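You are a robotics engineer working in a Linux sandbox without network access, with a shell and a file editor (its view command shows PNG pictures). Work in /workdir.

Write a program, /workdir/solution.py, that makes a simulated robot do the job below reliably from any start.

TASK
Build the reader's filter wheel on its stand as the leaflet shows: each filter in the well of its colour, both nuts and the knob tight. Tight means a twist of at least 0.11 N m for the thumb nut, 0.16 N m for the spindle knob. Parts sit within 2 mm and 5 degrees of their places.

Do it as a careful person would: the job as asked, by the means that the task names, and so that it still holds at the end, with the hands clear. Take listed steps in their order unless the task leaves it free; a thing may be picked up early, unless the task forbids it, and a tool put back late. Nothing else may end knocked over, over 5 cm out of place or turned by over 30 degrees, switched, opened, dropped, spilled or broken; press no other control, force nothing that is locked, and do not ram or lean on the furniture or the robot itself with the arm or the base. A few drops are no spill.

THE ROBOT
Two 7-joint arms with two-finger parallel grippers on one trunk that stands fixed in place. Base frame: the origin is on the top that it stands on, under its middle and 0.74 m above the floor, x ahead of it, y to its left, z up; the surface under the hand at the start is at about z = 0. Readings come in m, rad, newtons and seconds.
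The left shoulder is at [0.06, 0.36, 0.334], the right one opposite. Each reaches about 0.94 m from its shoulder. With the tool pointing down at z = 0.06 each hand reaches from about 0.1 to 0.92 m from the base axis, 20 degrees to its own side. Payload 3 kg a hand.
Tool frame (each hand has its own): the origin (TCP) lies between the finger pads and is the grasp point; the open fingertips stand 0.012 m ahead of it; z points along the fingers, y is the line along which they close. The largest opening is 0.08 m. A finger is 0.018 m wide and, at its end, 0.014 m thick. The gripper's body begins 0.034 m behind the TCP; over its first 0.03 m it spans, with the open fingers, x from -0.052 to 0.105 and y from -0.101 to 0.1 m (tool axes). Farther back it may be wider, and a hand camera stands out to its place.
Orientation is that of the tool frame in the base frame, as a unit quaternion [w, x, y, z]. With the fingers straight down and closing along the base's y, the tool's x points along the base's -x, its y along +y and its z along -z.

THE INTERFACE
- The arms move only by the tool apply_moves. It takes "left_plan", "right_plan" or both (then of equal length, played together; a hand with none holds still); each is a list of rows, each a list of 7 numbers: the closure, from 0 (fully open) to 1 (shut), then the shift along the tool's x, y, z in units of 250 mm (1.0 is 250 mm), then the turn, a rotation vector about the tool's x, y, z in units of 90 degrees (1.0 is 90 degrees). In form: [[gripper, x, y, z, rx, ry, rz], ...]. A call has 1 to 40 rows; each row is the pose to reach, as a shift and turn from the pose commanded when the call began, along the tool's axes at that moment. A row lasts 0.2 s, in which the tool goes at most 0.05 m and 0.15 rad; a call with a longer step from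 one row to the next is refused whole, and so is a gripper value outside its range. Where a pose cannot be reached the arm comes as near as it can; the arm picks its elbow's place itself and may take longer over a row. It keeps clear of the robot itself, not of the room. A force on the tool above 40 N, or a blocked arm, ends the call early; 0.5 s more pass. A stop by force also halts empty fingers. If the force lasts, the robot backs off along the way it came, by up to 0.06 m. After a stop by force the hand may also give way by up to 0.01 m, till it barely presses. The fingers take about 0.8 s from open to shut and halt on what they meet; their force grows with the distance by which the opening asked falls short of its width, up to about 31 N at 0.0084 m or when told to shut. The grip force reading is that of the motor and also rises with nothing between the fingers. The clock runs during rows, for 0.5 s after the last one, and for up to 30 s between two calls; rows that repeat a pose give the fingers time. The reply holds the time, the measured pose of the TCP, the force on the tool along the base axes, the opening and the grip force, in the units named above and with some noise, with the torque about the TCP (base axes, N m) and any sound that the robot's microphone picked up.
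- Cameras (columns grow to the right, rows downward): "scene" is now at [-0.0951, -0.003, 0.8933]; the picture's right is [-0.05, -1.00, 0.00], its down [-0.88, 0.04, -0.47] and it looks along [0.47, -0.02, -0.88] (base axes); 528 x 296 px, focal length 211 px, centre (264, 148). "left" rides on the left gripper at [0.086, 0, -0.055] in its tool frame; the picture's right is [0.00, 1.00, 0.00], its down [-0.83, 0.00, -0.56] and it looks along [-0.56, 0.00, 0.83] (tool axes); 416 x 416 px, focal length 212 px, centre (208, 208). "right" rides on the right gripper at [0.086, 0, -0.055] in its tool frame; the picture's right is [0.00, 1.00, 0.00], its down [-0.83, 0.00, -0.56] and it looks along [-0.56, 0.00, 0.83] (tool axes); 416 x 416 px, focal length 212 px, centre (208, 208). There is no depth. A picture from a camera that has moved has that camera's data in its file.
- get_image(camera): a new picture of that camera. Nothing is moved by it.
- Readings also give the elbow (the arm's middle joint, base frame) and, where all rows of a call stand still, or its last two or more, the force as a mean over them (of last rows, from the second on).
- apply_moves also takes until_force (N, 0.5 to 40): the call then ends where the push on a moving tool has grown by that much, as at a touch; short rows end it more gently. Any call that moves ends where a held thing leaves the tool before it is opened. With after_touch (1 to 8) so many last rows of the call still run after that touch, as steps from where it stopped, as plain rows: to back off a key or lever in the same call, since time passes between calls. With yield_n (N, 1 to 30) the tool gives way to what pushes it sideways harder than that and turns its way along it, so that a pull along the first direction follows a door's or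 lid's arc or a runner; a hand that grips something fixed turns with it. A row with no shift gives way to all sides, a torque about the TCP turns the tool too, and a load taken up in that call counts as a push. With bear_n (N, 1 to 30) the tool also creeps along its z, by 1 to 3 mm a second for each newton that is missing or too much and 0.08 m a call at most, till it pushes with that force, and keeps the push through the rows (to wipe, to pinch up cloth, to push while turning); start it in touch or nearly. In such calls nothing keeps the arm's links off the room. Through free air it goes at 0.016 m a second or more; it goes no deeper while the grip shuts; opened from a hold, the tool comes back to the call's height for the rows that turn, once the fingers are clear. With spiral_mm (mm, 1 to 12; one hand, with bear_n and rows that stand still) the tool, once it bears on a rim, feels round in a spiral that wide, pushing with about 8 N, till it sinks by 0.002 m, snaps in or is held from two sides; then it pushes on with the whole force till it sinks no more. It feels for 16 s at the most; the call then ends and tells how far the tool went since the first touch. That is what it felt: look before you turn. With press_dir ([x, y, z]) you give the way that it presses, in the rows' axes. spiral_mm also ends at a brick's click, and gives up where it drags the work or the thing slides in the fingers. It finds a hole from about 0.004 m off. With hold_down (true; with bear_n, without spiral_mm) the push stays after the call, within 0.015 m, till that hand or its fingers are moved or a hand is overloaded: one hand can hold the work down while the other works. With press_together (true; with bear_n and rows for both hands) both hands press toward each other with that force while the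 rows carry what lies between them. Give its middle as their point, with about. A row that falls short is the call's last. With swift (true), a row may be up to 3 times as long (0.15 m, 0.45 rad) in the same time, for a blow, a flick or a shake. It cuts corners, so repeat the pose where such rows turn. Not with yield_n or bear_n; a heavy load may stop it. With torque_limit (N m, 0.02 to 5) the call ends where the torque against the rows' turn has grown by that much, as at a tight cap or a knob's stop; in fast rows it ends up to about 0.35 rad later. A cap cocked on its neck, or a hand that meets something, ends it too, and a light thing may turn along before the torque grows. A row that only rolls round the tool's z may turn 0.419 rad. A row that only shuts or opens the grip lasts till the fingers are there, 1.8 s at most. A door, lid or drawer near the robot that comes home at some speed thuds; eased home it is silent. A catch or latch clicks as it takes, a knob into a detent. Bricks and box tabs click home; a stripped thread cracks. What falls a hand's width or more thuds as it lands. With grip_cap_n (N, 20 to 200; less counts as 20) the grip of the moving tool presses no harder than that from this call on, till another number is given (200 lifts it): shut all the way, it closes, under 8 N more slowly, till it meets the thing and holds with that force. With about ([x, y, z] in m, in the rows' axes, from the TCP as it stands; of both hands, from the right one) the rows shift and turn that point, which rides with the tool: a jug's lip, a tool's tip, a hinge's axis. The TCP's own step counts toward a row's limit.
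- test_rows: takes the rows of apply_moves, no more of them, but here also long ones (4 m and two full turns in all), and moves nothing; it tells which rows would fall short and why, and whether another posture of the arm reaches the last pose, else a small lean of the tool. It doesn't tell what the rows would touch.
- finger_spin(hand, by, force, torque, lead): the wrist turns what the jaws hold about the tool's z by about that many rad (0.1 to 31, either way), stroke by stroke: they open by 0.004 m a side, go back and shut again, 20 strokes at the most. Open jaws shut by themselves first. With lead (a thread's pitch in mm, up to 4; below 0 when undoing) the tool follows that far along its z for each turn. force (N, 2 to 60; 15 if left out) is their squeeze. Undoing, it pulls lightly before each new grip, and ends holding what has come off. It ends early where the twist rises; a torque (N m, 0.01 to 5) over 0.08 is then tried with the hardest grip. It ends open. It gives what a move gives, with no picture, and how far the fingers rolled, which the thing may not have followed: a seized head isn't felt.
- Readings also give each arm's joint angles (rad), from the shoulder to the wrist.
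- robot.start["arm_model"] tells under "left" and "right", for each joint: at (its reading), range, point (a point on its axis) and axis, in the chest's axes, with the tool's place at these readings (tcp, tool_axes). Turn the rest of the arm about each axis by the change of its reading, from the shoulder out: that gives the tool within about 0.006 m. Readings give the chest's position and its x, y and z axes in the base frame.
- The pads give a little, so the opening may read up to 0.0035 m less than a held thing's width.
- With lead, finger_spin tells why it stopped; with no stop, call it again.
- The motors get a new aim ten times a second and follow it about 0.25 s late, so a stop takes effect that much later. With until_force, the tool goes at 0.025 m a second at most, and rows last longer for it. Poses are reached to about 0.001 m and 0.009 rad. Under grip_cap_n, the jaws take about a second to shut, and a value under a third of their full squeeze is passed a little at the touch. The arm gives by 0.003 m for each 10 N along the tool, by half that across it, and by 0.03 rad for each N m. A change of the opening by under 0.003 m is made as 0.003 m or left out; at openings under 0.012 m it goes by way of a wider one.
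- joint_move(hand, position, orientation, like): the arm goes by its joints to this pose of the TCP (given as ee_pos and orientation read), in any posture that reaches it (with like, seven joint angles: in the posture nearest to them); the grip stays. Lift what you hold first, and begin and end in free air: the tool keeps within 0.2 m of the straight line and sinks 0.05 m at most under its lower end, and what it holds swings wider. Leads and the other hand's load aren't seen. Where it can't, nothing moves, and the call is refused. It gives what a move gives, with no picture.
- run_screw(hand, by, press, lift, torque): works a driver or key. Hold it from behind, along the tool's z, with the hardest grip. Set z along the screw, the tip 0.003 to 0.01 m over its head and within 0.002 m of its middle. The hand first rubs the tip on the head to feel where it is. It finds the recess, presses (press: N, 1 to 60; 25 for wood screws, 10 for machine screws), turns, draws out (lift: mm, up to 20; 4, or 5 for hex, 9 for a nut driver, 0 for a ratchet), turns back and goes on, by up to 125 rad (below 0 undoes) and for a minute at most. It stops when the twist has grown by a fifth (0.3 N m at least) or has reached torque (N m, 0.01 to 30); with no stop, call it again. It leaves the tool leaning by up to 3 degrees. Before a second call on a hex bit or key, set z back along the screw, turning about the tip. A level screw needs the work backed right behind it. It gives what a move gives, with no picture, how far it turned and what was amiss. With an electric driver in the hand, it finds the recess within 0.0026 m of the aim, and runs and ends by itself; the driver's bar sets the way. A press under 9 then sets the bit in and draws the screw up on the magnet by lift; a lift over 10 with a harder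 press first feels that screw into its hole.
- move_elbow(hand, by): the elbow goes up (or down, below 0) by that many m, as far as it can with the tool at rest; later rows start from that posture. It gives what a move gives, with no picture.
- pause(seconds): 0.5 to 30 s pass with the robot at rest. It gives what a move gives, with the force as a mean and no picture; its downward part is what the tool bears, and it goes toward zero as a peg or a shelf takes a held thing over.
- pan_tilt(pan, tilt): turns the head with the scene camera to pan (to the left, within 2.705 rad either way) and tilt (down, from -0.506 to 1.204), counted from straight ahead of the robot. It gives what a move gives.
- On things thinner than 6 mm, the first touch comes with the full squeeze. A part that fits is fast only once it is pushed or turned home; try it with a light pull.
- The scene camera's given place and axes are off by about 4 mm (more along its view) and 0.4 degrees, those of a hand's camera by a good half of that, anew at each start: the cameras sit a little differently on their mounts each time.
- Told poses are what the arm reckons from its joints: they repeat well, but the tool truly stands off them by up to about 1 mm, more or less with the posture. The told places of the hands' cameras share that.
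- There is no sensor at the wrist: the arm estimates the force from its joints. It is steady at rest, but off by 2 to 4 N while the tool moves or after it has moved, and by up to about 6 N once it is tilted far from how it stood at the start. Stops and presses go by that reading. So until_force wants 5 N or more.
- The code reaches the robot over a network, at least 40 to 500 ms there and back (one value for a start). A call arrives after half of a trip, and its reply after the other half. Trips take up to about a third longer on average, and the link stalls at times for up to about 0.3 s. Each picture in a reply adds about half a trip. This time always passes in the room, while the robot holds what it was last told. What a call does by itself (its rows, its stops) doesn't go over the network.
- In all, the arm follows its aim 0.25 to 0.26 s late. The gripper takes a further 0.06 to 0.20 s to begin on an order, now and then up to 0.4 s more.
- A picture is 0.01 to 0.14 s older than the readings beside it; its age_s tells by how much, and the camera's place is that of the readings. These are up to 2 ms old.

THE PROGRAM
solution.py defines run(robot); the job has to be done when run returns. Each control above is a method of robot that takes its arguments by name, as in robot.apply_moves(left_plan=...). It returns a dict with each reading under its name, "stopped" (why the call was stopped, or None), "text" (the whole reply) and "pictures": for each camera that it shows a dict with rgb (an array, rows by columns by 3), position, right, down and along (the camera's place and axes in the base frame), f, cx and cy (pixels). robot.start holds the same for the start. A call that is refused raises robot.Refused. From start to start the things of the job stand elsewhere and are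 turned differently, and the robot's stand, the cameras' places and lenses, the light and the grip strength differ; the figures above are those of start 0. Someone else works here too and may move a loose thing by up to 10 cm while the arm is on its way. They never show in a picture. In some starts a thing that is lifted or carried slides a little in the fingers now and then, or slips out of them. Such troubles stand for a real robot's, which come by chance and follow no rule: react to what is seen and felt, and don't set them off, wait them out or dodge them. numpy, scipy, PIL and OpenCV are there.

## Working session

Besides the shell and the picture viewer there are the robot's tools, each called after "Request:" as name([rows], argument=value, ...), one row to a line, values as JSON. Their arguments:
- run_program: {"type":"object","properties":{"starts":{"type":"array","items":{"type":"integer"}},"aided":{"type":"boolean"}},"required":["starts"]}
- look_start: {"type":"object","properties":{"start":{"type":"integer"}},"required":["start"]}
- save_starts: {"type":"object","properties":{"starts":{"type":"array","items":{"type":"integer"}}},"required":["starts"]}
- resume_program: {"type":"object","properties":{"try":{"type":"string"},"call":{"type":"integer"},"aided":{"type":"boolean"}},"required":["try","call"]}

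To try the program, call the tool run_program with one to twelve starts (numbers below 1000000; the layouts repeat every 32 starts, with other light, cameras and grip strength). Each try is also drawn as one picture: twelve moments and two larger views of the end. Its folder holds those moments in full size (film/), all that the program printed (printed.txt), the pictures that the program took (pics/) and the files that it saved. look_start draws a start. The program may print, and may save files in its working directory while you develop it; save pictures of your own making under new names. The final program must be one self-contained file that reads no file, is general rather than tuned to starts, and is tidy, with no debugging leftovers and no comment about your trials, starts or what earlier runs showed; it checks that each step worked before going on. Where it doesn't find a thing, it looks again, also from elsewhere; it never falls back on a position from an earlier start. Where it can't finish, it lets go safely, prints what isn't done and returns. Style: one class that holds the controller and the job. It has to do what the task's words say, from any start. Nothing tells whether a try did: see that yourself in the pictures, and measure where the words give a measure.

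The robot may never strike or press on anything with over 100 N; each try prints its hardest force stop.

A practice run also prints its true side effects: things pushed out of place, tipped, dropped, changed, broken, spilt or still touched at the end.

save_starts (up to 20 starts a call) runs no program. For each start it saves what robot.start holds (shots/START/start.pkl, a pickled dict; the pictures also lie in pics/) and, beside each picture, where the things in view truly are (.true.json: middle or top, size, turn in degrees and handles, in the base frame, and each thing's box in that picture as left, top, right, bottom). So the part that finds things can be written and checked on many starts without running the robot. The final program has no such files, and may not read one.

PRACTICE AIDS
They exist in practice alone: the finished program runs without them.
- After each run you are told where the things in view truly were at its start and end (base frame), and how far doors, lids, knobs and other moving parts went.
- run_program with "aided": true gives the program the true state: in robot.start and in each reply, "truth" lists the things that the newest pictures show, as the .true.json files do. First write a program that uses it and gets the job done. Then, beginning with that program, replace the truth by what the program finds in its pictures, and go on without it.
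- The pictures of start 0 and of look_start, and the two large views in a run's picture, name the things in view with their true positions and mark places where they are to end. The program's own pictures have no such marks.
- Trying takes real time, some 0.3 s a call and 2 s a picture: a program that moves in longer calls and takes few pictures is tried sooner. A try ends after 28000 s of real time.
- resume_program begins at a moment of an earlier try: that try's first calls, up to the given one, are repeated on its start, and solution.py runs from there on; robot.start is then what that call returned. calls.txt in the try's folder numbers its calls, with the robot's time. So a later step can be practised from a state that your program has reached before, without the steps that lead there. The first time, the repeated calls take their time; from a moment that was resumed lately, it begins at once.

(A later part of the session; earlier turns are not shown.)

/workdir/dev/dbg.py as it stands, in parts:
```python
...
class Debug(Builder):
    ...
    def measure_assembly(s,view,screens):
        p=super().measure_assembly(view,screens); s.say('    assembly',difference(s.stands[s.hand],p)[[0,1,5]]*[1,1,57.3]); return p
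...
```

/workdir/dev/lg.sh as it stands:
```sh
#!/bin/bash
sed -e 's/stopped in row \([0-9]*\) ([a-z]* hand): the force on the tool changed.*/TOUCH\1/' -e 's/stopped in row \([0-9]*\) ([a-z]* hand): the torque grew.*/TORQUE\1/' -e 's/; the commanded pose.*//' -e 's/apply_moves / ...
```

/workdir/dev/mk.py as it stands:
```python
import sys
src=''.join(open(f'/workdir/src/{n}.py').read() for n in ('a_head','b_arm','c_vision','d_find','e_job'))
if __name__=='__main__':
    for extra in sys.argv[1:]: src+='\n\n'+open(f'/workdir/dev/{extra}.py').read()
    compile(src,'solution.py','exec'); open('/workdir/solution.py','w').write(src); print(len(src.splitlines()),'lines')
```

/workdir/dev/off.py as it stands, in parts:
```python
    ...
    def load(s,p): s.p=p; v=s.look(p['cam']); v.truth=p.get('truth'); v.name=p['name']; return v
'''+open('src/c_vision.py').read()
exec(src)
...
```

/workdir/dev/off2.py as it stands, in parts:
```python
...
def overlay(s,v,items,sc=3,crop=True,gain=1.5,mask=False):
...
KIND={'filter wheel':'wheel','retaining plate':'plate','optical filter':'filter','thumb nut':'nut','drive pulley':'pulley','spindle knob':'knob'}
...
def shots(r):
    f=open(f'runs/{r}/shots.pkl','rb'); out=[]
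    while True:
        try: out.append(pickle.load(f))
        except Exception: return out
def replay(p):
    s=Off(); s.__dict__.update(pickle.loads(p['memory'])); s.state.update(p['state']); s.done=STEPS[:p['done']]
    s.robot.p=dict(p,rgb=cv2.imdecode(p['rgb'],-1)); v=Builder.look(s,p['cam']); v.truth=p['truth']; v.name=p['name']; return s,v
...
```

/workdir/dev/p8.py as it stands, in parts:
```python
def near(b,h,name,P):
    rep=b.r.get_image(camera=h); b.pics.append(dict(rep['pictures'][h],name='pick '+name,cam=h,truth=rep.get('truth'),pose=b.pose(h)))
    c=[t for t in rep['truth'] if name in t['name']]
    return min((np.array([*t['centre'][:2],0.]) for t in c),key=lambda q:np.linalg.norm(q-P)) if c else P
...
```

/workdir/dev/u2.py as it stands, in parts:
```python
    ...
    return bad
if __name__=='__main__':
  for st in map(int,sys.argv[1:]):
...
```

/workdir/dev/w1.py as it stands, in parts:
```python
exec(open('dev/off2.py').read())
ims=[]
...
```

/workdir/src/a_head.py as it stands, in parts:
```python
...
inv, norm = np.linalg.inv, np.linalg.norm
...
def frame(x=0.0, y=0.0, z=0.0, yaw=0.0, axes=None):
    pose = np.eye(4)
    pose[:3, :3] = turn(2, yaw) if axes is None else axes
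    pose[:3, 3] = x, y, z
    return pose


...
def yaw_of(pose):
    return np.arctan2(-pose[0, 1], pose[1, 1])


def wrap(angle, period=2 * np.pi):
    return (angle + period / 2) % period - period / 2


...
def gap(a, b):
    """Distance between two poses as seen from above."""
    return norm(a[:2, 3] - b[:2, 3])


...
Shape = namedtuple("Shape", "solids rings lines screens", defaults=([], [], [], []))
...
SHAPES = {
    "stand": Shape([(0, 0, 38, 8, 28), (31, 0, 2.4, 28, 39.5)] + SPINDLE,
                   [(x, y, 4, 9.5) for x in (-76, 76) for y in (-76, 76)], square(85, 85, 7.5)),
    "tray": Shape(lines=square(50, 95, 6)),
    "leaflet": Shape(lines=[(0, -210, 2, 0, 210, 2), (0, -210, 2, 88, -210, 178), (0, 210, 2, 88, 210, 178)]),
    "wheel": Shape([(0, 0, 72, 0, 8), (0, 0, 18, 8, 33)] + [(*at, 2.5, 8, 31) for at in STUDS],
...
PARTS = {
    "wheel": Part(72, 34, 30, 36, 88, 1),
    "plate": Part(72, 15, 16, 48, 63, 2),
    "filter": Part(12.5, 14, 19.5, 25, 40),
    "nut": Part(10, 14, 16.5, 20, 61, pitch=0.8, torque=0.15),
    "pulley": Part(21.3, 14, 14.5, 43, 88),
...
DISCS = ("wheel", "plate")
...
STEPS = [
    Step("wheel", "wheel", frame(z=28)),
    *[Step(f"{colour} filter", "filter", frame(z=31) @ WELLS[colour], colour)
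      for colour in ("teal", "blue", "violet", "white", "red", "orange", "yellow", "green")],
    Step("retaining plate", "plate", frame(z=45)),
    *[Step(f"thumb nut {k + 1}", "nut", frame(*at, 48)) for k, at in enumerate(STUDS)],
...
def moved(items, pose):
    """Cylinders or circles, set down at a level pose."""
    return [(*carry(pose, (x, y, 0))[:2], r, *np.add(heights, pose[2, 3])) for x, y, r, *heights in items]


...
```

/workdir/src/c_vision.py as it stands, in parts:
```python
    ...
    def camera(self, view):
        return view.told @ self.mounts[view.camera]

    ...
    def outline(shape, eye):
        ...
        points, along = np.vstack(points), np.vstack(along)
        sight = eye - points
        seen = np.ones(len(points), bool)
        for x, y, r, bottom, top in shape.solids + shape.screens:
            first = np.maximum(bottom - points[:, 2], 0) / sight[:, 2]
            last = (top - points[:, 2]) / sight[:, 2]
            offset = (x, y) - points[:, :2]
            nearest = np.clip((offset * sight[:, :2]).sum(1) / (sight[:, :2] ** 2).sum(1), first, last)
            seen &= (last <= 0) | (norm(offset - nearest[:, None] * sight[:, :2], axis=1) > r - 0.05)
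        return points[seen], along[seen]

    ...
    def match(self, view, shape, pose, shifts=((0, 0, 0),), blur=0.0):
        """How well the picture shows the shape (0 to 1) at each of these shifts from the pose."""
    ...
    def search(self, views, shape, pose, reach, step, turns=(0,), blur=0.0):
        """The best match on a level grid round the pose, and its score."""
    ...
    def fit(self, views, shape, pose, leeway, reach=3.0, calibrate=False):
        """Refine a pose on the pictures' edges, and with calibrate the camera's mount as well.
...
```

```bash
cd /workdir && dev/lg.sh 016_start3 | awk '/== thumb nut 1/{f=1} f' | grep -v "sight\|posture" | head -70
```

```text
[427 740] == thumb nut 1
[430 747] reach right [326.08 194.18 16.5 ] yaw 1.05 lean 0.00 [ 1.15 0.47 -0.02 1.97 0.02 0.7 0.06]
thumb nut 1: it is not where it was; trying again.
[434 751] == thumb nut 1
[438 759] reach left [ 113.18 -103.65 16.5 ] yaw -1.57 lean 0.00 [ 0.05 0.67 1.33 2.44 -0.99 0.81 0.56]
[442 763] {uf} [ 115.8 -104.6 17. ] F [1.4, -0.6, 1.2] T 0.0 w 0.0344 | 
[450 773] grasp [-0.35 0. 17. ] w 18.7 [-0.61 0.04 0. ] [-0. 0. -0.] 0.8 [-1.08 -0.13 0.58] [ 0.41 1.24 -0.01] 0.81
[450 773] assembly [0.22 0.13 0.37]
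[451 774] insert [329.64 -18.51 69.8 ] now [ 0.11 -0.57 -11.6 -0.84 -0.26 -1.52]
[452 776] {uf} [329.5 -18.6 70.1] F [-0.4, 0.6, 3.1] T 0.04 w 0.0187 | 
[453 780] {'torque_limit': 0.15} [329.5 -17.4 69.7] F [-0.2, 1.1, 5.0] T -0.04 w 0.0187 | 
[455 788] {'torque_limit': 0.15} [329.7 -18.2 68. ] F [-0.9, 0.5, 0.4] T -0.02 w 0.0191 | 
[457 797] {'torque_limit': 0.15} [329.5 -18.4 67.2] F [-0.5, -0.5, 0.4] T -0.06 w 0.0187 | 
[459 806] {'torque_limit': 0.15} [329.2 -18.3 66.9] F [-0.4, -0.6, 0.4] T -0.09 w 0.0191 | 
[461 814] {'torque_limit': 0.15} [329.8 -18. 66.3] F [0.6, -0.7, 2.1] T -0.1 w 0.0187 | 
[463 822] {'torque_limit': 0.15} [329.4 -18.3 65.8] F [1.0, -0.2, 1.1] T -0.12 w 0.0191 | TORQUE11
[464 871] finger_spin {'hand': 'left', 'by': 12, 'force': 30, 'torque': 0.15, 'lead': 0.8} [327.6 -18.9 64.4] F [0.2, 0.3, 0.2] T -0.13 w 0.0302 | 
[465 884] finger_spin {'hand': 'left', 'by': 12, 'force': 30, 'torque': 0.15, 'lead': 0.8} [327.7 -18.8 64.1] F [0.4, 0.8, 0.3] T -0.07 w 0.031 | the twist at the wrist rose to the torque asked for 
[468 886] assembly [-0.05 0.05 0.01]
[468 886] seat [0. 0. 1.] 0.6
[468 886] == thumb nut 2
[470 890] reach left [359.37 250.84 16.5 ] yaw -2.36 lean 0.00 [-0.68 -0.53 1.28 2.91 0.96 0.63 -2.66]
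[474 895] {uf} [359.7 249.6 17. ] F [0.5, 0.4, 1.7] T 0.05 w 0.034 | 
[481 904] grasp [ 0.52 0. 17. ] w 19.0 [ 0.42 -0.18 -0. ] [ 0. 0. -0.] 0.66 [-1.33 -0.25 1.14] [-0.28 0.69 0. ] 0.73
[481 904] assembly [-0.01 0.22 -0.04]
[482 905] insert [329.46 107.46 69.8 ] now [ -0.56 0.15 -10.7 -2.95 -3.35 0.73]
[483 907] {uf} [329.9 107.7 70.1] F [1.7, 0.3, 0.7] T 0.12 w 0.0191 | 
[484 908] {'torque_limit': 0.15} [329.9 107.7 70. ] F [0.7, -0.9, 1.0] T 0.03 w 0.0191 | 
[486 914] {'torque_limit': 0.15} [330. 107.7 69.8] F [0.5, -0.9, 1.7] T -0.13 w 0.0187 | TORQUE4
[487 956] finger_spin {'hand': 'left', 'by': 12, 'force': 30, 'torque': 0.15, 'lead': 0.8} [328.3 107.7 68.7] F [1.0, 0.5, 0.9] T -0.17 w 0.0299 | 
[488 996] finger_spin {'hand': 'left', 'by': 12, 'force': 30, 'torque': 0.15, 'lead': 0.8} [329.4 107.1 67.1] F [1.3, 0.7, 1.5] T -0.01 w 0.0299 | 
[489 1045] finger_spin {'hand': 'left', 'by': 12, 'force': 30, 'torque': 0.15, 'lead': 0.8} [329.6 107.6 66.6] F [1.0, 1.3, 1.0] T -0.14 w 0.0299 | 
[490 1066] finger_spin {'hand': 'left', 'by': 12, 'force': 30, 'torque': 0.15, 'lead': 0.8} [329.4 107.7 66.2] F [-0.3, -0.3, 0.9] T -0.05 w 0.0299 | the twist at the wrist rose to the torque asked fo
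[493 1069] assembly [-0.27 0.29 0.39]
[493 1069] seat [0. 0. 0.5] 0.83
[493 1069] == drive pulley
[495 1074] reach left [ 214.42 -330.94 18.5 ] yaw -2.09 lean 0.35 [ 0.73 0.67 0.58 1.89 -0.16 0.46 -0.79]
[499 1078] {uf} [ 216.8 -332.6 19.9] F [0.8, 0.3, 1.1] T 0.06 w 0.0569 | 
drive pulley: it has to be taken again with an upright hand; trying again.
[506 1089] {uf} [ 269.7 -323.4 20.5] F [0.1, 0.9, 0.2] T 0.11 w 0.0409 | 
[508 1092] == drive pulley
[510 1094] reach left [ 269.64 -330.23 14.5 ] yaw -2.36 lean 0.00 [ 1.07 0.79 0.26 1.45 -0.23 0.94 -0.96]
[514 1098] {uf} [ 270.7 -327.7 14.4] F [1.1, -1.1, 0.3] T -0.03 w 0.0569 | 
[521 1107] grasp [-0.61 0. 14.4 ] w 41.8 [ 0.37 0.1 -0. ] [0. 0. 0.] 0.77 [-0.65 0.03 0.87] [ 0.27 0.29 -0. ] 0.83
[521 1107] assembly [-0.26 0.1 0.01]
[522 1108] insert [330.31 44.23 76.4 ] now [ 0.11 0.27 -28.6 -1.42 -1.09 1.72]
[523 1112] {uf} [329.8 44.2 76.9] F [-0.9, 3.8, 4.3] T -0.06 w 0.0418 | 
[526 1114] assembly [-0.26 -0.03 0.15]
[526 1114] seat [0. 0. 0.] 0.8
[526 1114] == spindle knob
[529 1120] reach right [ 462.92 -301.81 17. ] yaw 0.79 lean 0.00 [ 0.15 0. -0. 2.7 -0.01 0.44 -0.64]
[533 1125] {uf} [ 464. -301.5 17.4] F [-1.1, -1.1, 0.0] T 0.12 w 0.0455 | 
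[540 1132] grasp [ 0.02 0. 17.4 ] w 30.2 [-0.81 0.39 -0. ] [-0. -0. 0.] 0.57 [-1.3 0.44 0.23] [-0.2 -0.44 0. ] 0.58
[540 1132] assembly [ 0.09 -0.24 0.32]
[541 1134] insert [330.16 44.58 99.9 ] now [-0.26 -0.07 -8.8 -1.09 -0.43 2.93]
[542 1136] {uf} [330. 44.8 99.9] F [-2.2, 0.4, 2.0] T 0.1 w 0.0304 | 
[543 1139] {'torque_limit': 0.22} [330.1 44.7 99.4] F [-3.3, 0.8, 4.0] T 0.07 w 0.0304 | 
[545 1149] {'torque_limit': 0.22} [330. 44.8 98.1] F [0.5, 0.3, 2.0] T -0.03 w 0.0304 | 
[547 1157] {'torque_limit': 0.22} [330.1 45. 96.8] F [-0.2, -0.5, 1.3] T 0.11 w 0.0304 | 
[549 1165] {'torque_limit': 0.22} [329.8 45.2 96.5] F [-1.2, 2.0, 1.1] T 0.21 w 0.0304 | 
[551 1174] {'torque_limit': 0.22} [330. 44.8 95.7] F [-1.3, 0.8, -0.1] T 0.0 w 0.0304 | 
[553 1181] {'torque_limit': 0.22} [330.1 44.8 95.2] F [-2.0, -0.6, -0.6] T 0.05 w 0.0308 | 
[555 1192] {'torque_limit': 0.22} [330.2 44.8 94.2] F [-1.2, 0.6, 0.0] T 0.1 w 0.031 | 
[557 1200] {'torque_limit': 0.22} [330.1 44.7 93.5] F [-1.3, -0.5, 1.8] T 0.05 w 0.031 | 
[559 1204] {'torque_limit': 0.22} [330.2 44.2 93.5] F [-0.5, -0.8, 0.3] T 0.01 w 0.031 | 
[560 1220] finger_spin {'hand': 'right', 'by': 12, 'force': 30, 'torque': 0.22, 'lead': 1.0} [330.1 45. 93.1] F [-0.6, -1.0, 0.2] T 0.11 w 0.0482 | the twist at the wrist rose to the torque asked for 
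[563 1223] assembly [-0.12 -0.51 0.69]
[563 1223] seat [0. 0. 0.] 0.58
The filter wheel is built.
```

```bash
cd /workdir && grep -m3 REFUSED runs/016_start3/printed.txt | sed 's/.*like//' | cut -c1-330; grep -h REFUSED runs/016_start*/printed.txt | sed 's/.*} //' | sort | uniq -c | sort -rn | cut -c1-250 | head -5; for r in 3 7; do dev/lg.sh 016_start$r | awk '/== wheel/{f=1} /== blue/{f=0} f' | grep -v "posture\|REFUSED\|sight"; done; dev/lg.sh 016_start3 | grep -B1 "filter: it has slid"; dev/lg.sh 016_start13 | grep -B5 "filter: it has slid"
```

```text
': array([ 0.34,  0.02,  0.81,  2.22, -0.73,  0.23, -3.04])} it found no way there; nothing moved
': array([ 1.85, -0.24, -0.99,  2.87,  2.66, -0.44,  0.11])} it found no way there; nothing moved
': array([-0.5 , -0.24,  0.99,  2.87, -2.66, -0.44, -1.7 ])} it found no way there; nothing moved
     56 it found no way there; nothing moved
[39 66] == wheel
[42 85] reach right [135.99 195.19 30. ] yaw 2.36 lean 0.00 [ 1.47 0.34 -0.03 2.19 0.02 0.61 -0.93]
[46 90] {uf} [137.1 194.9 29.7] F [1.0, 0.1, 1.2] T 0.1 w 0.05 | 
[54 102] grasp [-0.16 0. 29.7 ] w 35.8 [ 0.03 -0.26 -0. ] [ 0. 0. -0.07] 0.75 [ 0.42 -0.19 -0.65] [-0.18 0.11 -0.06] 0.79
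[54 102] assembly [ 0.1 -0.09 0. ]
[55 103] insert [329.62 44.52 57.05] now [ 0.7 -0.01 -63.65 -2.8 2.68 1.47]
[56 109] {uf} [330. 44.4 57.7] F [1.9, -1.8, 2.7] T 0.19 w 0.0358 | 
[59 112] seat [0. 0. 0.5] 0.73
[59 112] == teal filter
[61 115] reach right [ 392.74 -316.62 19.5 ] yaw 2.36 lean 0.00 [-0.51 -0.23 0.74 2.92 0.39 0.43 -2.5 ]
[65 120] {uf} [ 392.1 -316.4 19.3] F [1.3, 1.2, 1.7] T 0.13 w 0.0409 | 
[72 129] grasp [ 0.33 0. 19.3 ] w 23.5 [ 0.58 -0.59 0. ] [ 0. 0. -0.] 0.73 [ 0.42 -0.53 0.47] [ 0.01 1.43 -0.01] 0.73
[72 129] assembly [0.55 0.22 0.33]
[73 131] insert [377.14 63.54 50.31] now [ -0.19 0.02 -11.09 -6.98 -0. -7.41]
[74 132] {uf} [377.3 64.2 53.5] F [-0.9, -3.3, 8.0] T 0.11 w 0.0236 | 
[75 139] {'bear_n': 8, 'spiral_mm': 3} [377.3 61.4 50.2] F [1.1, 0.6, 1.5] T 0.11 w 0.0236 | stopped in row 3 (right hand): it sank and bears again, or is held from two sides
[76 140] {uf} [377.3 61.4 50.2] F [1.2, 0.1, 1.2] T 0.14 w 0.0236 | 
[79 142] assembly [ 0.63 0.27 -1.09]
[79 142] seat [0. 0. 0.] 0.72
[38 56] == wheel
[41 73] reach right [225.93 271.72 30. ] yaw 2.18 lean 0.00 [ 0.78 0.67 0.59 1.79 -0.48 0.84 -0.58]
[45 78] {uf} [227.4 272.8 29.6] F [1.7, 0.1, 1.5] T 0.26 w 0.05 | 
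[53 86] grasp [ 0.06 0. 29.6 ] w 35.5 [ 0.61 -0.08 0. ] [-0. 0. 0.25] 0.77 [ 0.82 -0.14 -0.54] [ 0.04 -0.04 0.27] 0.8
[53 86] assembly [-0.06 -0.04 -0.01]
[54 87] insert [329.45 45.88 57.06] now [ -0.31 -0.3 -63.24 -0.29 -8.58 -0.22]
[55 93] {uf} [329.9 45.3 57.2] F [1.6, 1.1, 0.7] T 0.12 w 0.0355 | 
[58 95] seat [0. 0. 0.5] 0.75
[58 95] == teal filter
[60 100] reach right [486.12 203.43 19.5 ] yaw 0.26 lean 0.00 [ 0.93 0.72 -0. 1.54 0.01 0.88 0.66]
[64 103] {uf} [487.9 205.6 20.1] F [-0.3, 1.8, 0.7] T 0.38 w 0.0405 | 
[71 109] grasp [-0.39 0. 20.1 ] w 23.5 [-1.32 0.35 0. ] [-0. -0. -0.] 0.54 [-0.84 0.47 -0.35] [-0.41 -0.04 -0. ] 0.54
[71 109] assembly [-0.35 0.06 0. ]
[72 110] insert [376.89 65.89 51.1 ] now [ -0.77 0.04 -11.9 -0.35 -0.66 -1.49]
[73 112] {uf} [377.5 66.8 54.5] F [0.6, -4.1, 11.7] T 0.14 w 0.0235 | 
[74 120] {'bear_n': 8, 'spiral_mm': 3} [379. 63.2 49.5] F [0.5, 3.5, 1.1] T 0.14 w 0.0236 | stopped in row 3 (right hand): it sank and bears again, or is held from two sides
[75 121] {uf} [379.1 63.2 50.4] F [0.7, 3.0, -0.1] T 0.13 w 0.0236 | 
[78 123] assembly [-0.1 0.2 -1.29]
[78 123] seat [0. 0. 0.5] 0.62
[202 292] grasp [-0.02 0. 19.6 ] w 23.5 [-0.82 1.37 0. ] [0. 0. 0.] 0.65 [-1.75 1.22 0.84] [ 0.33 0.72 -0.01] 0.65
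green filter: it has slid in the fingers; trying again.
--
[222 318] grasp [ 0.15 0. 19.3 ] w 23.0 [0.83 1.26 0. ] [-0. -0. -0.] 0.6 [ 0.69 1.29 -0.44] [-0.12 -1.46 0. ] 0.5
green filter: it has slid in the fingers; trying again.
[170 266] sight filter yellow 0.28/52 [494.77 -26.58] yaw 0.0 score 0.88 tcp [497.9 -25.4 129.9]
[172 269] sight filter yellow 0.33/53 [494.92 -26.54] yaw 0.0 score 0.84 tcp [494.5 -26.6 41.7]
[173 272] {uf} [495. -26.2 19.9] F [1.3, 0.0, 0.6] T 0.03 w 0.0389 | 
[174 272] sight filter yellow 0.35/54 [495.45 -26.53] yaw -0.0 score 0.78 tcp [495. -26.2 19.9]
[180 281] grasp [-0.44 0. 19.9 ] w 23.5 [-2.15 -0.89 -0. ] [-0. 0. 0.] 0.7 [-1.95 -0.79 0.21] [-0.26 1.66 -0.01] 0.69
yellow filter: it has slid in the fingers; trying again.
```

```bash
cd /workdir && cat > dev/w2.py <<'E'
exec(open('dev/off2.py').read())
def truepose(v,name,near):
    T=[t for t in v.truth if KIND.get(t['name'])==name]
    if not T: return None
    t=min(T,key=lambda t:norm(np.array(t['centre'][:2])*1000-near[:2,3])); return frame(*np.array(t['centre'])*1000,np.radians(t['yaw']-90))
if __name__=='__main__':
  for r in sys.argv[1:]:
    print(r)
    for p in shots(r):
        if p['name']!='mount' or 'plate' in p['tag']: continue
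        s,v=replay(p); k=s.held.kind; step=STEPS[p['done']]
        e=v.tool@s.held.grasp; leeway = (2, 2, 1, 0.02, 0.02, 0.03) if k in DISCS else (2, 2, 0, 0, 0, 0)
        g=s.fit([v],SHAPES[k],e,leeway,reach=4); A=s.measure_assembly(v,moved(SHAPES[k].solids,g))
        W=truepose(v,'wheel',A); G=truepose(v,k,g)
        if k=='wheel' or G is None or W is None: continue
        R=v.tool[:2,:2].T
        print(f"{p['n']} {step.name[:8]:8} {v.camera[0]} wheel yaw true {np.degrees(wrap(yaw_of(W)-np.pi)):.2f} est {np.degrees(wrap(yaw_of(A)-np.pi)):.2f} | held err: nominal",R@(e-G)[:2,3],'fit',R@(g-G)[:2,3],'well err',R@((A@step.seat)-(W@step.seat))[:2,3],'rel',R@((g-G)-(A@step.seat-W@step.seat))[:2,3], f'dz {e[2,3]+PARTS[k].top/2-G[2,3]:.1f}')
E
python3 dev/w2.py 016_start0 016_start3 016_start7 016_start13
```

```text
016_start0
71 teal fil r wheel yaw true 0.00 est -0.34 | held err: nominal [-0.66  0.51] fit [-0.82  0.53] well err [ 0.19 -0.04] rel [-1.01  0.58] dz -0.1
91 blue fil l wheel yaw true -1.00 est -0.49 | held err: nominal [0.4  1.07] fit [-0.26  2.02] well err [-0.15  1.05] rel [-0.11  0.97] dz 0.1
110 violet f r wheel yaw true -1.00 est -0.77 | held err: nominal [-0.04  0.35] fit [-0.9   0.42] well err [0.36 0.31] rel [-1.26  0.11] dz 0.1
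129 white fi l wheel yaw true 0.00 est -0.40 | held err: nominal [-0.8   0.81] fit [-0.8   2.09] well err [-0.13  1.91] rel [-0.67  0.18] dz 0.6
147 red filt l wheel yaw true -1.00 est -1.00 | held err: nominal [-1.23  0.84] fit [-0.31  1.76] well err [0.47 1.58] rel [-0.79  0.18] dz 0.3
182 orange f l wheel yaw true -1.00 est -0.85 | held err: nominal [0.54 0.47] fit [-0.16  1.72] well err [0.02 1.74] rel [-0.19 -0.03] dz 0.6
201 yellow f r wheel yaw true -1.00 est -0.87 | held err: nominal [-1.23  0.63] fit [-0.12  0.7 ] well err [-0.12  0.62] rel [-0.    0.08] dz 0.7
234 green fi r wheel yaw true -1.00 est -0.79 | held err: nominal [-0.59 -0.42] fit [-0.86 -0.06] well err [0.04 0.54] rel [-0.9 -0.6] dz 0.4
016_start3
72 teal fil r wheel yaw true 0.00 est 0.23 | held err: nominal [-1.33 -0.01] fit [-0.76 -0.6 ] well err [-0.78 -0.92] rel [0.03 0.32] dz 0.4
94 blue fil l wheel yaw true -1.00 est -1.11 | held err: nominal [-1.53 -0.44] fit [-2.39  0.57] well err [-1.58 -0.09] rel [-0.81  0.66] dz 0.3
112 violet f l wheel yaw true 0.00 est -0.24 | held err: nominal [-1.48  0.01] fit [-1.23 -1.02] well err [ 0.29 -0.9 ] rel [-1.52 -0.12] dz -0.4
130 white fi l wheel yaw true 0.00 est 0.37 | held err: nominal [-1.17 -0.89] fit [-1.21 -1.02] well err [-0.35 -1.29] rel [-0.87  0.27] dz 0.1
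148 red filt l wheel yaw true 1.00 est 0.83 | held err: nominal [-0.73 -0.35] fit [-0.57 -1.15] well err [-0.17 -0.6 ] rel [-0.4  -0.54] dz 0.0
166 orange f l wheel yaw true 1.00 est 0.60 | held err: nominal [-0.26 -0.5 ] fit [-0.79 -1.17] well err [ 0.12 -0.47] rel [-0.91 -0.7 ] dz -0.0
184 yellow f l wheel yaw true 1.00 est 0.53 | held err: nominal [-1.08 -0.62] fit [-0.95 -1.08] well err [ 0.3  -0.88] rel [-1.24 -0.2 ] dz -0.0
202 green fi l wheel yaw true 0.00 est 0.40 | held err: nominal [-0.68 -0.87] fit [-1.5   0.49] well err [-0.64  0.25] rel [-0.85  0.24] dz -0.2
222 green fi l wheel yaw true 0.00 est 0.38 | held err: nominal [-2.05 -0.5 ] fit [-1.22  0.76] well err [-0.52  0.13] rel [-0.7   0.63] dz 0.9
242 green fi l wheel yaw true 0.00 est 0.35 | held err: nominal [-1.28 -0.19] fit [-1.5   0.75] well err [-0.64  0.03] rel [-0.86  0.72] dz 0.0
450 thumb nu l wheel yaw true 0.00 est 0.40 | held err: nominal [-1.09 -0.49] fit [-1.71 -0.45] well err [-0.74 -0.58] rel [-0.96  0.13] dz -0.2
481 thumb nu l wheel yaw true 0.00 est -0.00 | held err: nominal [0.23 1.  ] fit [0.65 0.81] well err [0.74 0.56] rel [-0.09  0.26] dz -0.4
521 drive pu l wheel yaw true 0.00 est 0.04 | held err: nominal [-0.91 -0.52] fit [-0.54 -0.42] well err [-0.78 -0.55] rel [0.24 0.14] dz 1.0
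540 spindle  r wheel yaw true 0.00 est 0.22 | held err: nominal [-0.15  0.26] fit [-0.96  0.65] well err [-0.34  0.51] rel [-0.61  0.15] dz 0.1
016_start7
71 teal fil r wheel yaw true 0.00 est 0.09 | held err: nominal [-1.3   0.56] fit [-2.63  0.91] well err [-0.29  0.92] rel [-2.34 -0.01] dz -1.6
93 blue fil l wheel yaw true -1.00 est -1.39 | held err: nominal [-0.9   0.65] fit [-0.57 -0.1 ] well err [-0.67 -0.77] rel [0.1  0.68] dz -0.1
111 violet f l wheel yaw true -1.00 est -0.89 | held err: nominal [0.1  0.76] fit [-0.15  0.05] well err [ 0.29 -0.89] rel [-0.43  0.94] dz -0.1
129 white fi l wheel yaw true -1.00 est -0.38 | held err: nominal [-0.02 -0.25] fit [ 0.05 -0.77] well err [ 0.07 -1.3 ] rel [-0.02  0.53] dz 0.7
147 red filt l wheel yaw true -1.00 est -0.49 | held err: nominal [-0.61 -0.41] fit [-0.19  0.32] well err [ 0.41 -0.62] rel [-0.6   0.94] dz -0.1
166 orange f r wheel yaw true 0.00 est 0.18 | held err: nominal [-1.25 -0.6 ] fit [-1.51 -0.85] well err [-0.57 -0.53] rel [-0.94 -0.32] dz -0.5
184 yellow f r wheel yaw true 0.00 est 0.28 | held err: nominal [-1.96  0.15] fit [-1.77  0.28] well err [-0.75  0.29] rel [-1.02 -0.01] dz 0.1
205 green fi l wheel yaw true -1.00 est -0.65 | held err: nominal [-0.86 -0.2 ] fit [-1.71 -0.57] well err [-0.1  -0.65] rel [-1.6   0.09] dz -0.4
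532 thumb nu l wheel yaw true -1.00 est -0.75 | held err: nominal [-1.42  0.16] fit [-2.05  0.06] well err [-0.43  0.33] rel [-1.63 -0.27] dz -0.3
571 thumb nu l wheel yaw true 0.00 est -0.27 | held err: nominal [-1.11 -0.27] fit [-2.22 -0.65] well err [-0.95 -0.03] rel [-1.27 -0.62] dz -1.0
596 drive pu r wheel yaw true 0.00 est 0.04 | held err: nominal [-0.88 -0.75] fit [ 0.07 -0.86] well err [ 0.14 -0.67] rel [-0.07 -0.2 ] dz 0.4
614 spindle  r wheel yaw true 0.00 est 0.42 | held err: nominal [-0.99  0.05] fit [-0.4   0.46] well err [-1.14  0.49] rel [ 0.73 -0.03] dz 0.5
016_start13
71 teal fil r wheel yaw true 0.00 est 0.25 | held err: nominal [-1.62 -0.2 ] fit [-1.78 -1.09] well err [-0.89 -0.42] rel [-0.9  -0.67] dz 0.0
89 blue fil r wheel yaw true 0.00 est 0.29 | held err: nominal [-1.4   0.07] fit [-1.49 -0.38] well err [-0.51 -0.09] rel [-0.97 -0.29] dz -0.1
107 violet f r wheel yaw true 0.00 est 0.23 | held err: nominal [-0.81 -0.27] fit [-1.67 -1.05] well err [ 0.15 -0.21] rel [-1.81 -0.84] dz -0.9
125 white fi r wheel yaw true 1.00 est 1.28 | held err: nominal [-0.31  0.41] fit [-0.38  0.16] well err [-0.54 -0.15] rel [0.16 0.3 ] dz 0.0
144 red filt l wheel yaw true 1.00 est 0.99 | held err: nominal [-2.45 -1.21] fit [-1.77 -1.15] well err [-0.25 -1.86] rel [-1.52  0.71] dz 0.7
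162 orange f l wheel yaw true 0.00 est -0.18 | held err: nominal [-1.65 -0.62] fit [-1.11 -1.96] well err [ 0.04 -2.07] rel [-1.15  0.11] dz -0.4
180 yellow f l wheel yaw true 0.00 est -0.32 | held err: nominal [-0.7  -0.62] fit [-2.85 -1.51] well err [-1.7  -1.87] rel [-1.15  0.36] dz -0.2
200 yellow f l wheel yaw true 0.00 est -0.33 | held err: nominal [-1.67 -0.59] fit [-2.82 -1.55] well err [-1.63 -1.86] rel [-1.18  0.3 ] dz -0.1
219 green fi r wheel yaw true 0.00 est 0.25 | held err: nominal [-0.67 -0.23] fit [-0.38 -0.93] well err [-0.83 -0.45] rel [ 0.45 -0.48] dz 0.3
379 thumb nu r wheel yaw true 0.00 est 0.06 | held err: nominal [-1.82  0.43] fit [-1.37  0.  ] well err [-0.98  0.06] rel [-0.39 -0.06] dz 0.2
411 thumb nu l wheel yaw true 0.00 est 0.23 | held err: nominal [1.4  0.18] fit [1.72 0.25] well err [2.52 0.01] rel [-0.81  0.23] dz 0.0
454 drive pu r wheel yaw true 1.00 est 0.55 | held err: nominal [-0.72  0.33] fit [-1.47  0.11] well err [-0.71  0.1 ] rel [-0.76  0.  ] dz -0.6
472 spindle  r wheel yaw true 1.00 est 0.54 | held err: nominal [-1.27  0.26] fit [-1.59 -0.14] well err [-0.66 -0.  ] rel [-0.94 -0.14] dz -0.2
```

```bash
cd /workdir && cat > dev/w3.py <<'E'
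exec(open('dev/off2.py').read())
ims=[]
for r,ns in (('016_start7',(71,147,532)),('016_start3',(112,521,540))):
    for p in shots(r):
        if p['n'] in ns:
            s,v=replay(p); k=s.held.kind; e=v.tool@s.held.grasp
            g=s.fit([v],SHAPES[k],e,(2,2,0,0,0,0),reach=4)
            im=overlay(s,v,[(SHAPES[k],g)],sc=6 if k in('filter','nut') else 4,gain=1.8); ims.append(im)
H=max(i.shape[0] for i in ims); W=max(i.shape[1] for i in ims); ims=[np.pad(i,((0,H-i.shape[0]),(0,W-i.shape[1]),(0,0))) for i in ims]
cv2.imwrite('v/a.png',np.vstack([np.hstack(ims[:3]),np.hstack(ims[3:])])[...,::-1])
E
python3 dev/w3.py
```

```text
(no output)
```

View /workdir/v/a.png

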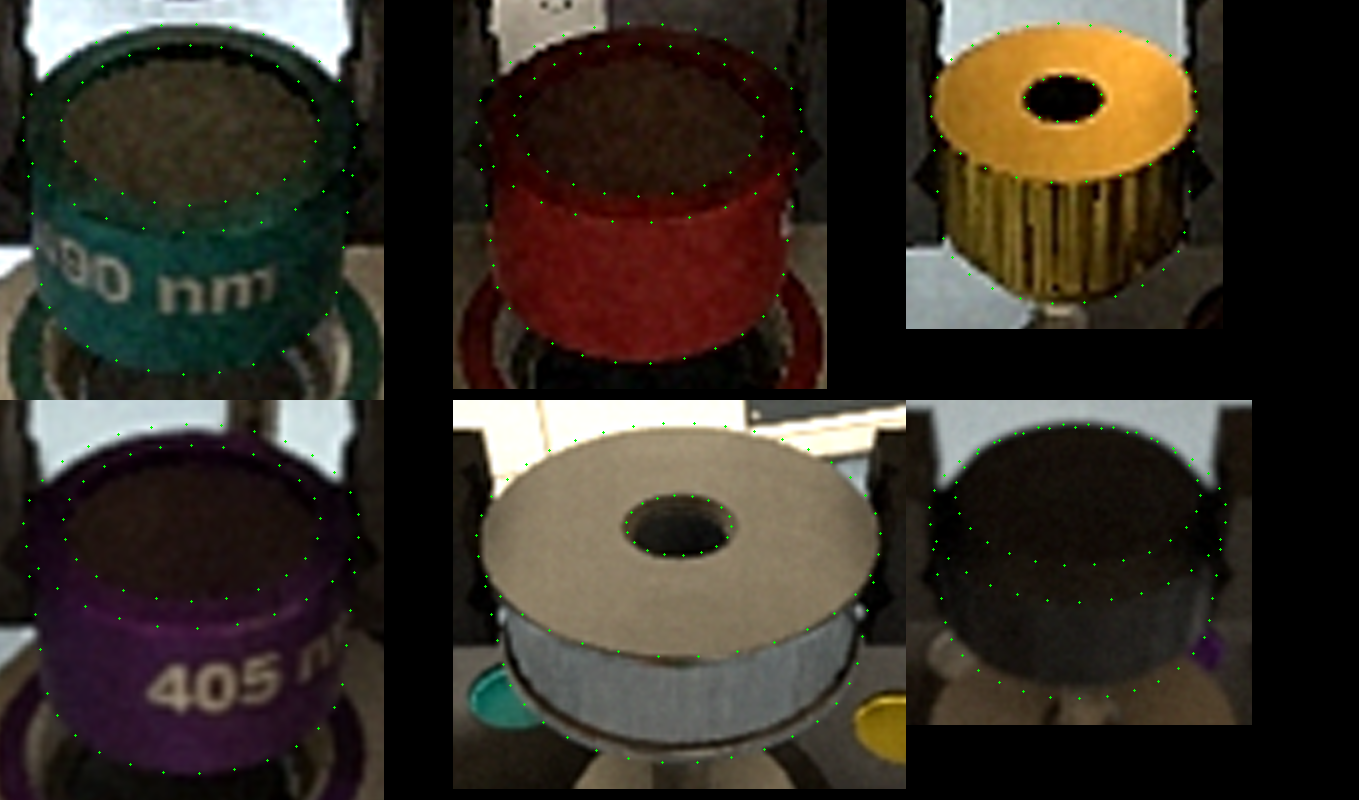

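```bash
cd /workdir && python3 - <<'E'
p='src/c_vision.py'; s=open(p).read()
s=s.replace("seen &= (last <= 0) | (norm(","seen &= (points[:, 2] > top - 2) | (norm(")
open(p,'w').write(s)
E
cat > dev/w4.py <<'E'
__name__='x'; exec(open('dev/w2.py').read())
def gather(kind,runs):
    out=[]
    for r in runs:
        for p in shots(r):
            if p['name'] not in('mount','pick') or STEPS[p['done']].kind!=kind: continue
            s,v=replay(p)
            if v.tool[2,2]>-.99: continue
            G=truepose(v,kind,v.tool)
            if G is None or gap(G,v.tool)>6: continue
            if p['name']=='pick': G[2,3]=0; typ=0 if v.tool[2,3]>100 else 1 if v.tool[2,3]>PARTS[kind].grip+8 else 2; off=np.zeros(2)
            else:
                G[2,3]=(v.tool@s.held.grasp)[2,3]; typ=3; W=truepose(v,'wheel',G)
                if W is None or kind=='wheel': off=np.zeros(2)
                else:
                    st=STEPS[p['done']]; A=s.measure_assembly(v,moved(SHAPES[kind].solids,G)); W[:2,:2]=A[:2,:2]; off=(A@st.seat-W@st.seat)[:2,3]
            out.append((s,v,G,typ,off))
    return out
def rate(D,shape,tag=''):
    R=[]
    for s,v,G,typ,off in D:
        g=s.search([v],shape,G,3,1)[0]; g=s.fit([v],shape,g,(3,3,0,0,0,0),reach=2); e=v.tool[:2,:2].T@((g-G)[:2,3]-off); R.append((typ,*e,s.match(v,shape,g)[0]))
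    R=np.array(R); print(tag,' | '.join(f"{R[R[:,0]==t,1].mean():5.2f}±{R[R[:,0]==t,1].std():.2f} y±{R[R[:,0]==t,2].std():.2f} s{R[R[:,0]==t,3].mean():.2f}/{R[R[:,0]==t,3].min():.2f}" for t in range(4)),flush=True)
RUNS=['016_start0','016_start3','016_start7','016_start13']
E
cat > dev/w5.py <<'E'
exec(open('dev/w4.py').read())
D=gather('filter',RUNS); print(len(D))
for r,b,t,ri,zi in ((12.5,0,14,9.6,14),(12.5,.7,14,9.6,14),(12.5,.7,13.5,9.6,14),(12.5,1,13.5,9.6,13.5),(12.3,.7,14,9.6,14),(12.2,.5,14,9.6,13.5),(12.5,1.2,14,9.6,14),(12.5,1.2,14,9.6,13.3),(12.2,1,14,9.8,14),(12.2,1,14,9.4,14),(12,.5,14,9.6,14),(12.3,1,14,0,0)):
    rate(D,Shape([(0,0,r,b,t)],[(0,0,ri,zi)] if ri else []),f'{r:4} {b:3} {t:4} {ri:3} {zi:4}')
E
python3 dev/w5.py
```

```text
140
12.5   0   14 9.6   14 -0.51±0.85 y±0.77 s0.78/0.59 | -0.71±0.93 y±0.77 s0.72/0.51 | -0.90±0.88 y±0.76 s0.65/0.41 | -0.72±0.59 y±0.54 s0.59/0.40
12.5 0.7   14 9.6   14 -0.43±0.85 y±0.77 s0.78/0.58 | -0.55±0.92 y±0.77 s0.72/0.51 | -0.67±0.88 y±0.77 s0.65/0.42 | -0.40±0.63 y±0.47 s0.60/0.42
12.5 0.7 13.5 9.6   14 -0.52±0.84 y±0.76 s0.78/0.58 | -0.69±0.92 y±0.77 s0.73/0.52 | -0.83±0.90 y±0.77 s0.66/0.45 | -0.55±0.65 y±0.43 s0.61/0.47
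12.5   1 13.5 9.6 13.5 -0.57±0.85 y±0.76 s0.78/0.57 | -0.89±0.93 y±0.77 s0.71/0.49 | -1.34±0.94 y±0.78 s0.62/0.41 | -0.94±0.79 y±0.51 s0.56/0.37
12.3 0.7   14 9.6   14 -0.36±0.83 y±0.75 s0.78/0.58 | -0.49±0.93 y±0.76 s0.72/0.51 | -0.68±0.91 y±0.78 s0.65/0.45 | -0.36±0.70 y±0.48 s0.60/0.41
12.2 0.5   14 9.6 13.5 -0.45±0.83 y±0.75 s0.77/0.57 | -0.66±0.90 y±0.74 s0.69/0.47 | -0.97±0.94 y±0.82 s0.62/0.39 | -0.65±0.74 y±0.55 s0.57/0.42
12.5 1.2   14 9.6   14 -0.36±0.85 y±0.77 s0.78/0.57 | -0.41±0.92 y±0.77 s0.72/0.51 | -0.52±0.91 y±0.78 s0.64/0.41 | -0.24±0.73 y±0.51 s0.59/0.40
12.5 1.2   14 9.6 13.3 -0.46±0.87 y±0.76 s0.77/0.56 | -0.51±0.99 y±0.78 s0.67/0.44 | -0.70±1.06 y±0.79 s0.57/0.38 | -0.16±0.89 y±0.52 s0.53/0.41
12.2   1   14 9.8   14 -0.25±0.84 y±0.75 s0.77/0.56 | -0.34±0.93 y±0.77 s0.70/0.51 | -0.58±0.94 y±0.79 s0.63/0.44 | -0.29±0.78 y±0.54 s0.58/0.42
12.2   1   14 9.4   14 -0.33±0.82 y±0.75 s0.78/0.58 | -0.45±0.91 y±0.77 s0.71/0.49 | -0.72±0.89 y±0.78 s0.63/0.42 | -0.35±0.66 y±0.46 s0.59/0.42
  12 0.5   14 9.6   14 -0.32±0.82 y±0.74 s0.77/0.58 | -0.54±0.92 y±0.76 s0.70/0.52 | -0.76±0.91 y±0.78 s0.65/0.45 | -0.45±0.71 y±0.44 s0.61/0.42
12.3   1   14   0    0 -0.19±0.84 y±0.75 s0.77/0.54 | -0.18±0.94 y±0.80 s0.71/0.50 | -0.32±0.92 y±0.77 s0.63/0.45 |  0.05±0.67 y±0.54 s0.59/0.43
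```

```bash
cd /workdir && cat > dev/w5.py <<'E'
exec(open('dev/w4.py').read())
D=gather('nut',RUNS); print('nut',len(D))
for S in (Shape([(0,0,10,3,14)],[(0,0,2.9,14)]),Shape([(0,0,10,3,14.3)],[(0,0,2.9,14.3)]),Shape([(0,0,10,3.5,14)],[(0,0,2.9,14)]),Shape([(0,0,10,4,14)],[(0,0,2.9,14)]),Shape([(0,0,9.8,3,14)],[(0,0,2.9,14)])): rate(D,S,str(S[:2]))
D=gather('pulley',RUNS); print('pulley',len(D))
for S in (Shape([(0,0,21.3,0,14)],[(0,0,5.6,14)]),Shape([(0,0,21,0,14)],[(0,0,5.6,14)]),Shape([(0,0,21,0.5,13.7)],[(0,0,5.6,14)]),Shape([(0,0,21,0,14)],[(0,0,5.2,14)])): rate(D,S,str(S[:2]))
D=gather('knob',RUNS); print('knob',len(D))
for r,b,t,ri,zi in ((16,4,17,13,19),(16,5,17,13,19),(16,6,17,13,19),(15.6,5,17,13,19),(15.6,5,18,0,0),(15.6,6,18,0,0),(16,5.5,17.5,0,0),(15.5,5,19,0,0),(16,7,17,0,0)): rate(D,Shape([(0,0,r,b,t)],[(0,0,ri,zi)] if ri else []),f'{r:4} {b:3} {t:4} {ri:3} {zi:4}')
ims=[]
for s,v,G,typ,off in D[:8]:
    ims.append(overlay(s,v,[(SHAPES['knob'],s.fit([v],SHAPES['knob'],G,(2,2,0,0,0,0)))],sc=(7,5,4,4)[typ],gain=4))
H=max(i.shape[0] for i in ims); W=max(i.shape[1] for i in ims); ims=[np.pad(i,((0,H-i.shape[0]),(0,W-i.shape[1]),(0,0))) for i in ims]
cv2.imwrite('v/a.png',np.vstack([np.hstack(ims[:4]),np.hstack(ims[4:])])[...,::-1])
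E
python3 dev/w5.py
```

```text
nut 25
([(0, 0, 10, 3, 14)], [(0, 0, 2.9, 14)]) -0.48±0.78 y±0.56 s0.80/0.74 | -0.70±0.91 y±0.64 s0.76/0.64 | -0.81±0.95 y±0.60 s0.70/0.58 | -0.69±0.57 y±0.26 s0.74/0.67
([(0, 0, 10, 3, 14.3)], [(0, 0, 2.9, 14.3)]) -0.36±0.79 y±0.58 s0.80/0.73 | -0.38±0.93 y±0.66 s0.75/0.62 | -0.38±0.97 y±0.59 s0.68/0.56 | -0.32±0.56 y±0.27 s0.71/0.64
([(0, 0, 10, 3.5, 14)], [(0, 0, 2.9, 14)]) -0.47±0.80 y±0.59 s0.81/0.74 | -0.73±0.90 y±0.63 s0.77/0.66 | -0.92±0.95 y±0.62 s0.75/0.60 | -0.79±0.52 y±0.28 s0.77/0.67
([(0, 0, 10, 4, 14)], [(0, 0, 2.9, 14)]) -0.46±0.81 y±0.59 s0.81/0.75 | -0.71±0.90 y±0.65 s0.78/0.67 | -0.87±0.94 y±0.60 s0.77/0.63 | -0.72±0.51 y±0.27 s0.76/0.69
([(0, 0, 9.8, 3, 14)], [(0, 0, 2.9, 14)]) -0.31±0.83 y±0.54 s0.81/0.73 | -0.66±0.93 y±0.62 s0.76/0.64 | -0.82±0.95 y±0.59 s0.73/0.60 | -0.70±0.50 y±0.23 s0.76/0.67
pulley 12
([(0, 0, 21.3, 0, 14)], [(0, 0, 5.6, 14)]) -0.90±0.21 y±0.27 s0.93/0.87 | -0.86±0.40 y±0.19 s0.69/0.65 | -1.43±0.41 y±0.25 s0.65/0.62 |  0.11±0.39 y±0.51 s0.71/0.66
([(0, 0, 21, 0, 14)], [(0, 0, 5.6, 14)]) -0.75±0.18 y±0.27 s0.93/0.86 | -0.69±0.37 y±0.21 s0.64/0.62 | -1.16±0.40 y±0.31 s0.61/0.58 |  0.25±0.30 y±0.55 s0.72/0.63
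([(0, 0, 21, 0.5, 13.7)], [(0, 0, 5.6, 14)]) -0.70±0.18 y±0.28 s0.93/0.86 | -0.41±0.27 y±0.17 s0.64/0.62 | -0.66±0.32 y±0.34 s0.56/0.54 | -0.37±0.88 y±0.52 s0.72/0.65
([(0, 0, 21, 0, 14)], [(0, 0, 5.2, 14)]) -0.71±0.18 y±0.29 s0.93/0.86 | -0.21±0.41 y±0.17 s0.65/0.64 | -0.81±0.15 y±0.29 s0.60/0.57 | -0.17±1.12 y±0.36 s0.71/0.59
knob 12
  16   4   17  13   19 -1.10±0.21 y±0.70 s0.73/0.60 | -0.25±0.37 y±0.64 s0.56/0.50 | -0.72±0.82 y±0.59 s0.49/0.44 | -0.37±0.90 y±0.15 s0.56/0.53
  16   5   17  13   19 -0.96±0.13 y±0.65 s0.73/0.60 | -0.52±0.23 y±0.60 s0.57/0.53 | -1.05±0.39 y±0.34 s0.53/0.44 | -0.22±0.54 y±0.06 s0.67/0.64
  16   6   17  13   19 -0.70±0.07 y±0.69 s0.73/0.61 | -0.30±0.14 y±0.60 s0.59/0.55 | -0.71±0.46 y±0.37 s0.52/0.44 |  0.35±0.48 y±0.07 s0.69/0.66
15.6   5   17  13   19 -0.54±0.09 y±0.58 s0.74/0.62 | -0.35±0.16 y±0.57 s0.61/0.58 | -0.96±0.35 y±0.33 s0.51/0.40 |  0.04±0.59 y±0.08 s0.66/0.62
15.6   5   18   0    0  0.15±0.28 y±0.65 s0.80/0.72 |  1.37±0.18 y±0.77 s0.59/0.55 |  1.52±1.61 y±0.59 s0.42/0.35 |  0.11±0.68 y±0.09 s0.57/0.55
15.6   6   18   0    0  0.12±0.12 y±0.65 s0.79/0.73 |  1.12±0.20 y±0.59 s0.65/0.59 |  1.48±1.54 y±0.33 s0.44/0.32 |  1.09±0.59 y±0.07 s0.61/0.59
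  16 5.5 17.5   0    0  0.18±1.26 y±0.72 s0.76/0.69 |  0.22±0.62 y±1.12 s0.53/0.46 | -0.02±0.96 y±0.38 s0.44/0.33 |  0.20±0.50 y±0.19 s0.60/0.58
15.5   5   19   0    0  0.63±0.41 y±0.66 s0.78/0.68 |  2.63±0.30 y±0.68 s0.56/0.51 |  2.73±0.20 y±0.42 s0.45/0.40 |  0.94±0.70 y±0.82 s0.39/0.35
  16   7   17   0    0  0.05±0.35 y±0.56 s0.78/0.72 |  0.43±0.14 y±0.58 s0.64/0.57 | -0.25±0.79 y±0.52 s0.44/0.32 |  1.23±0.75 y±0.18 s0.52/0.47
```

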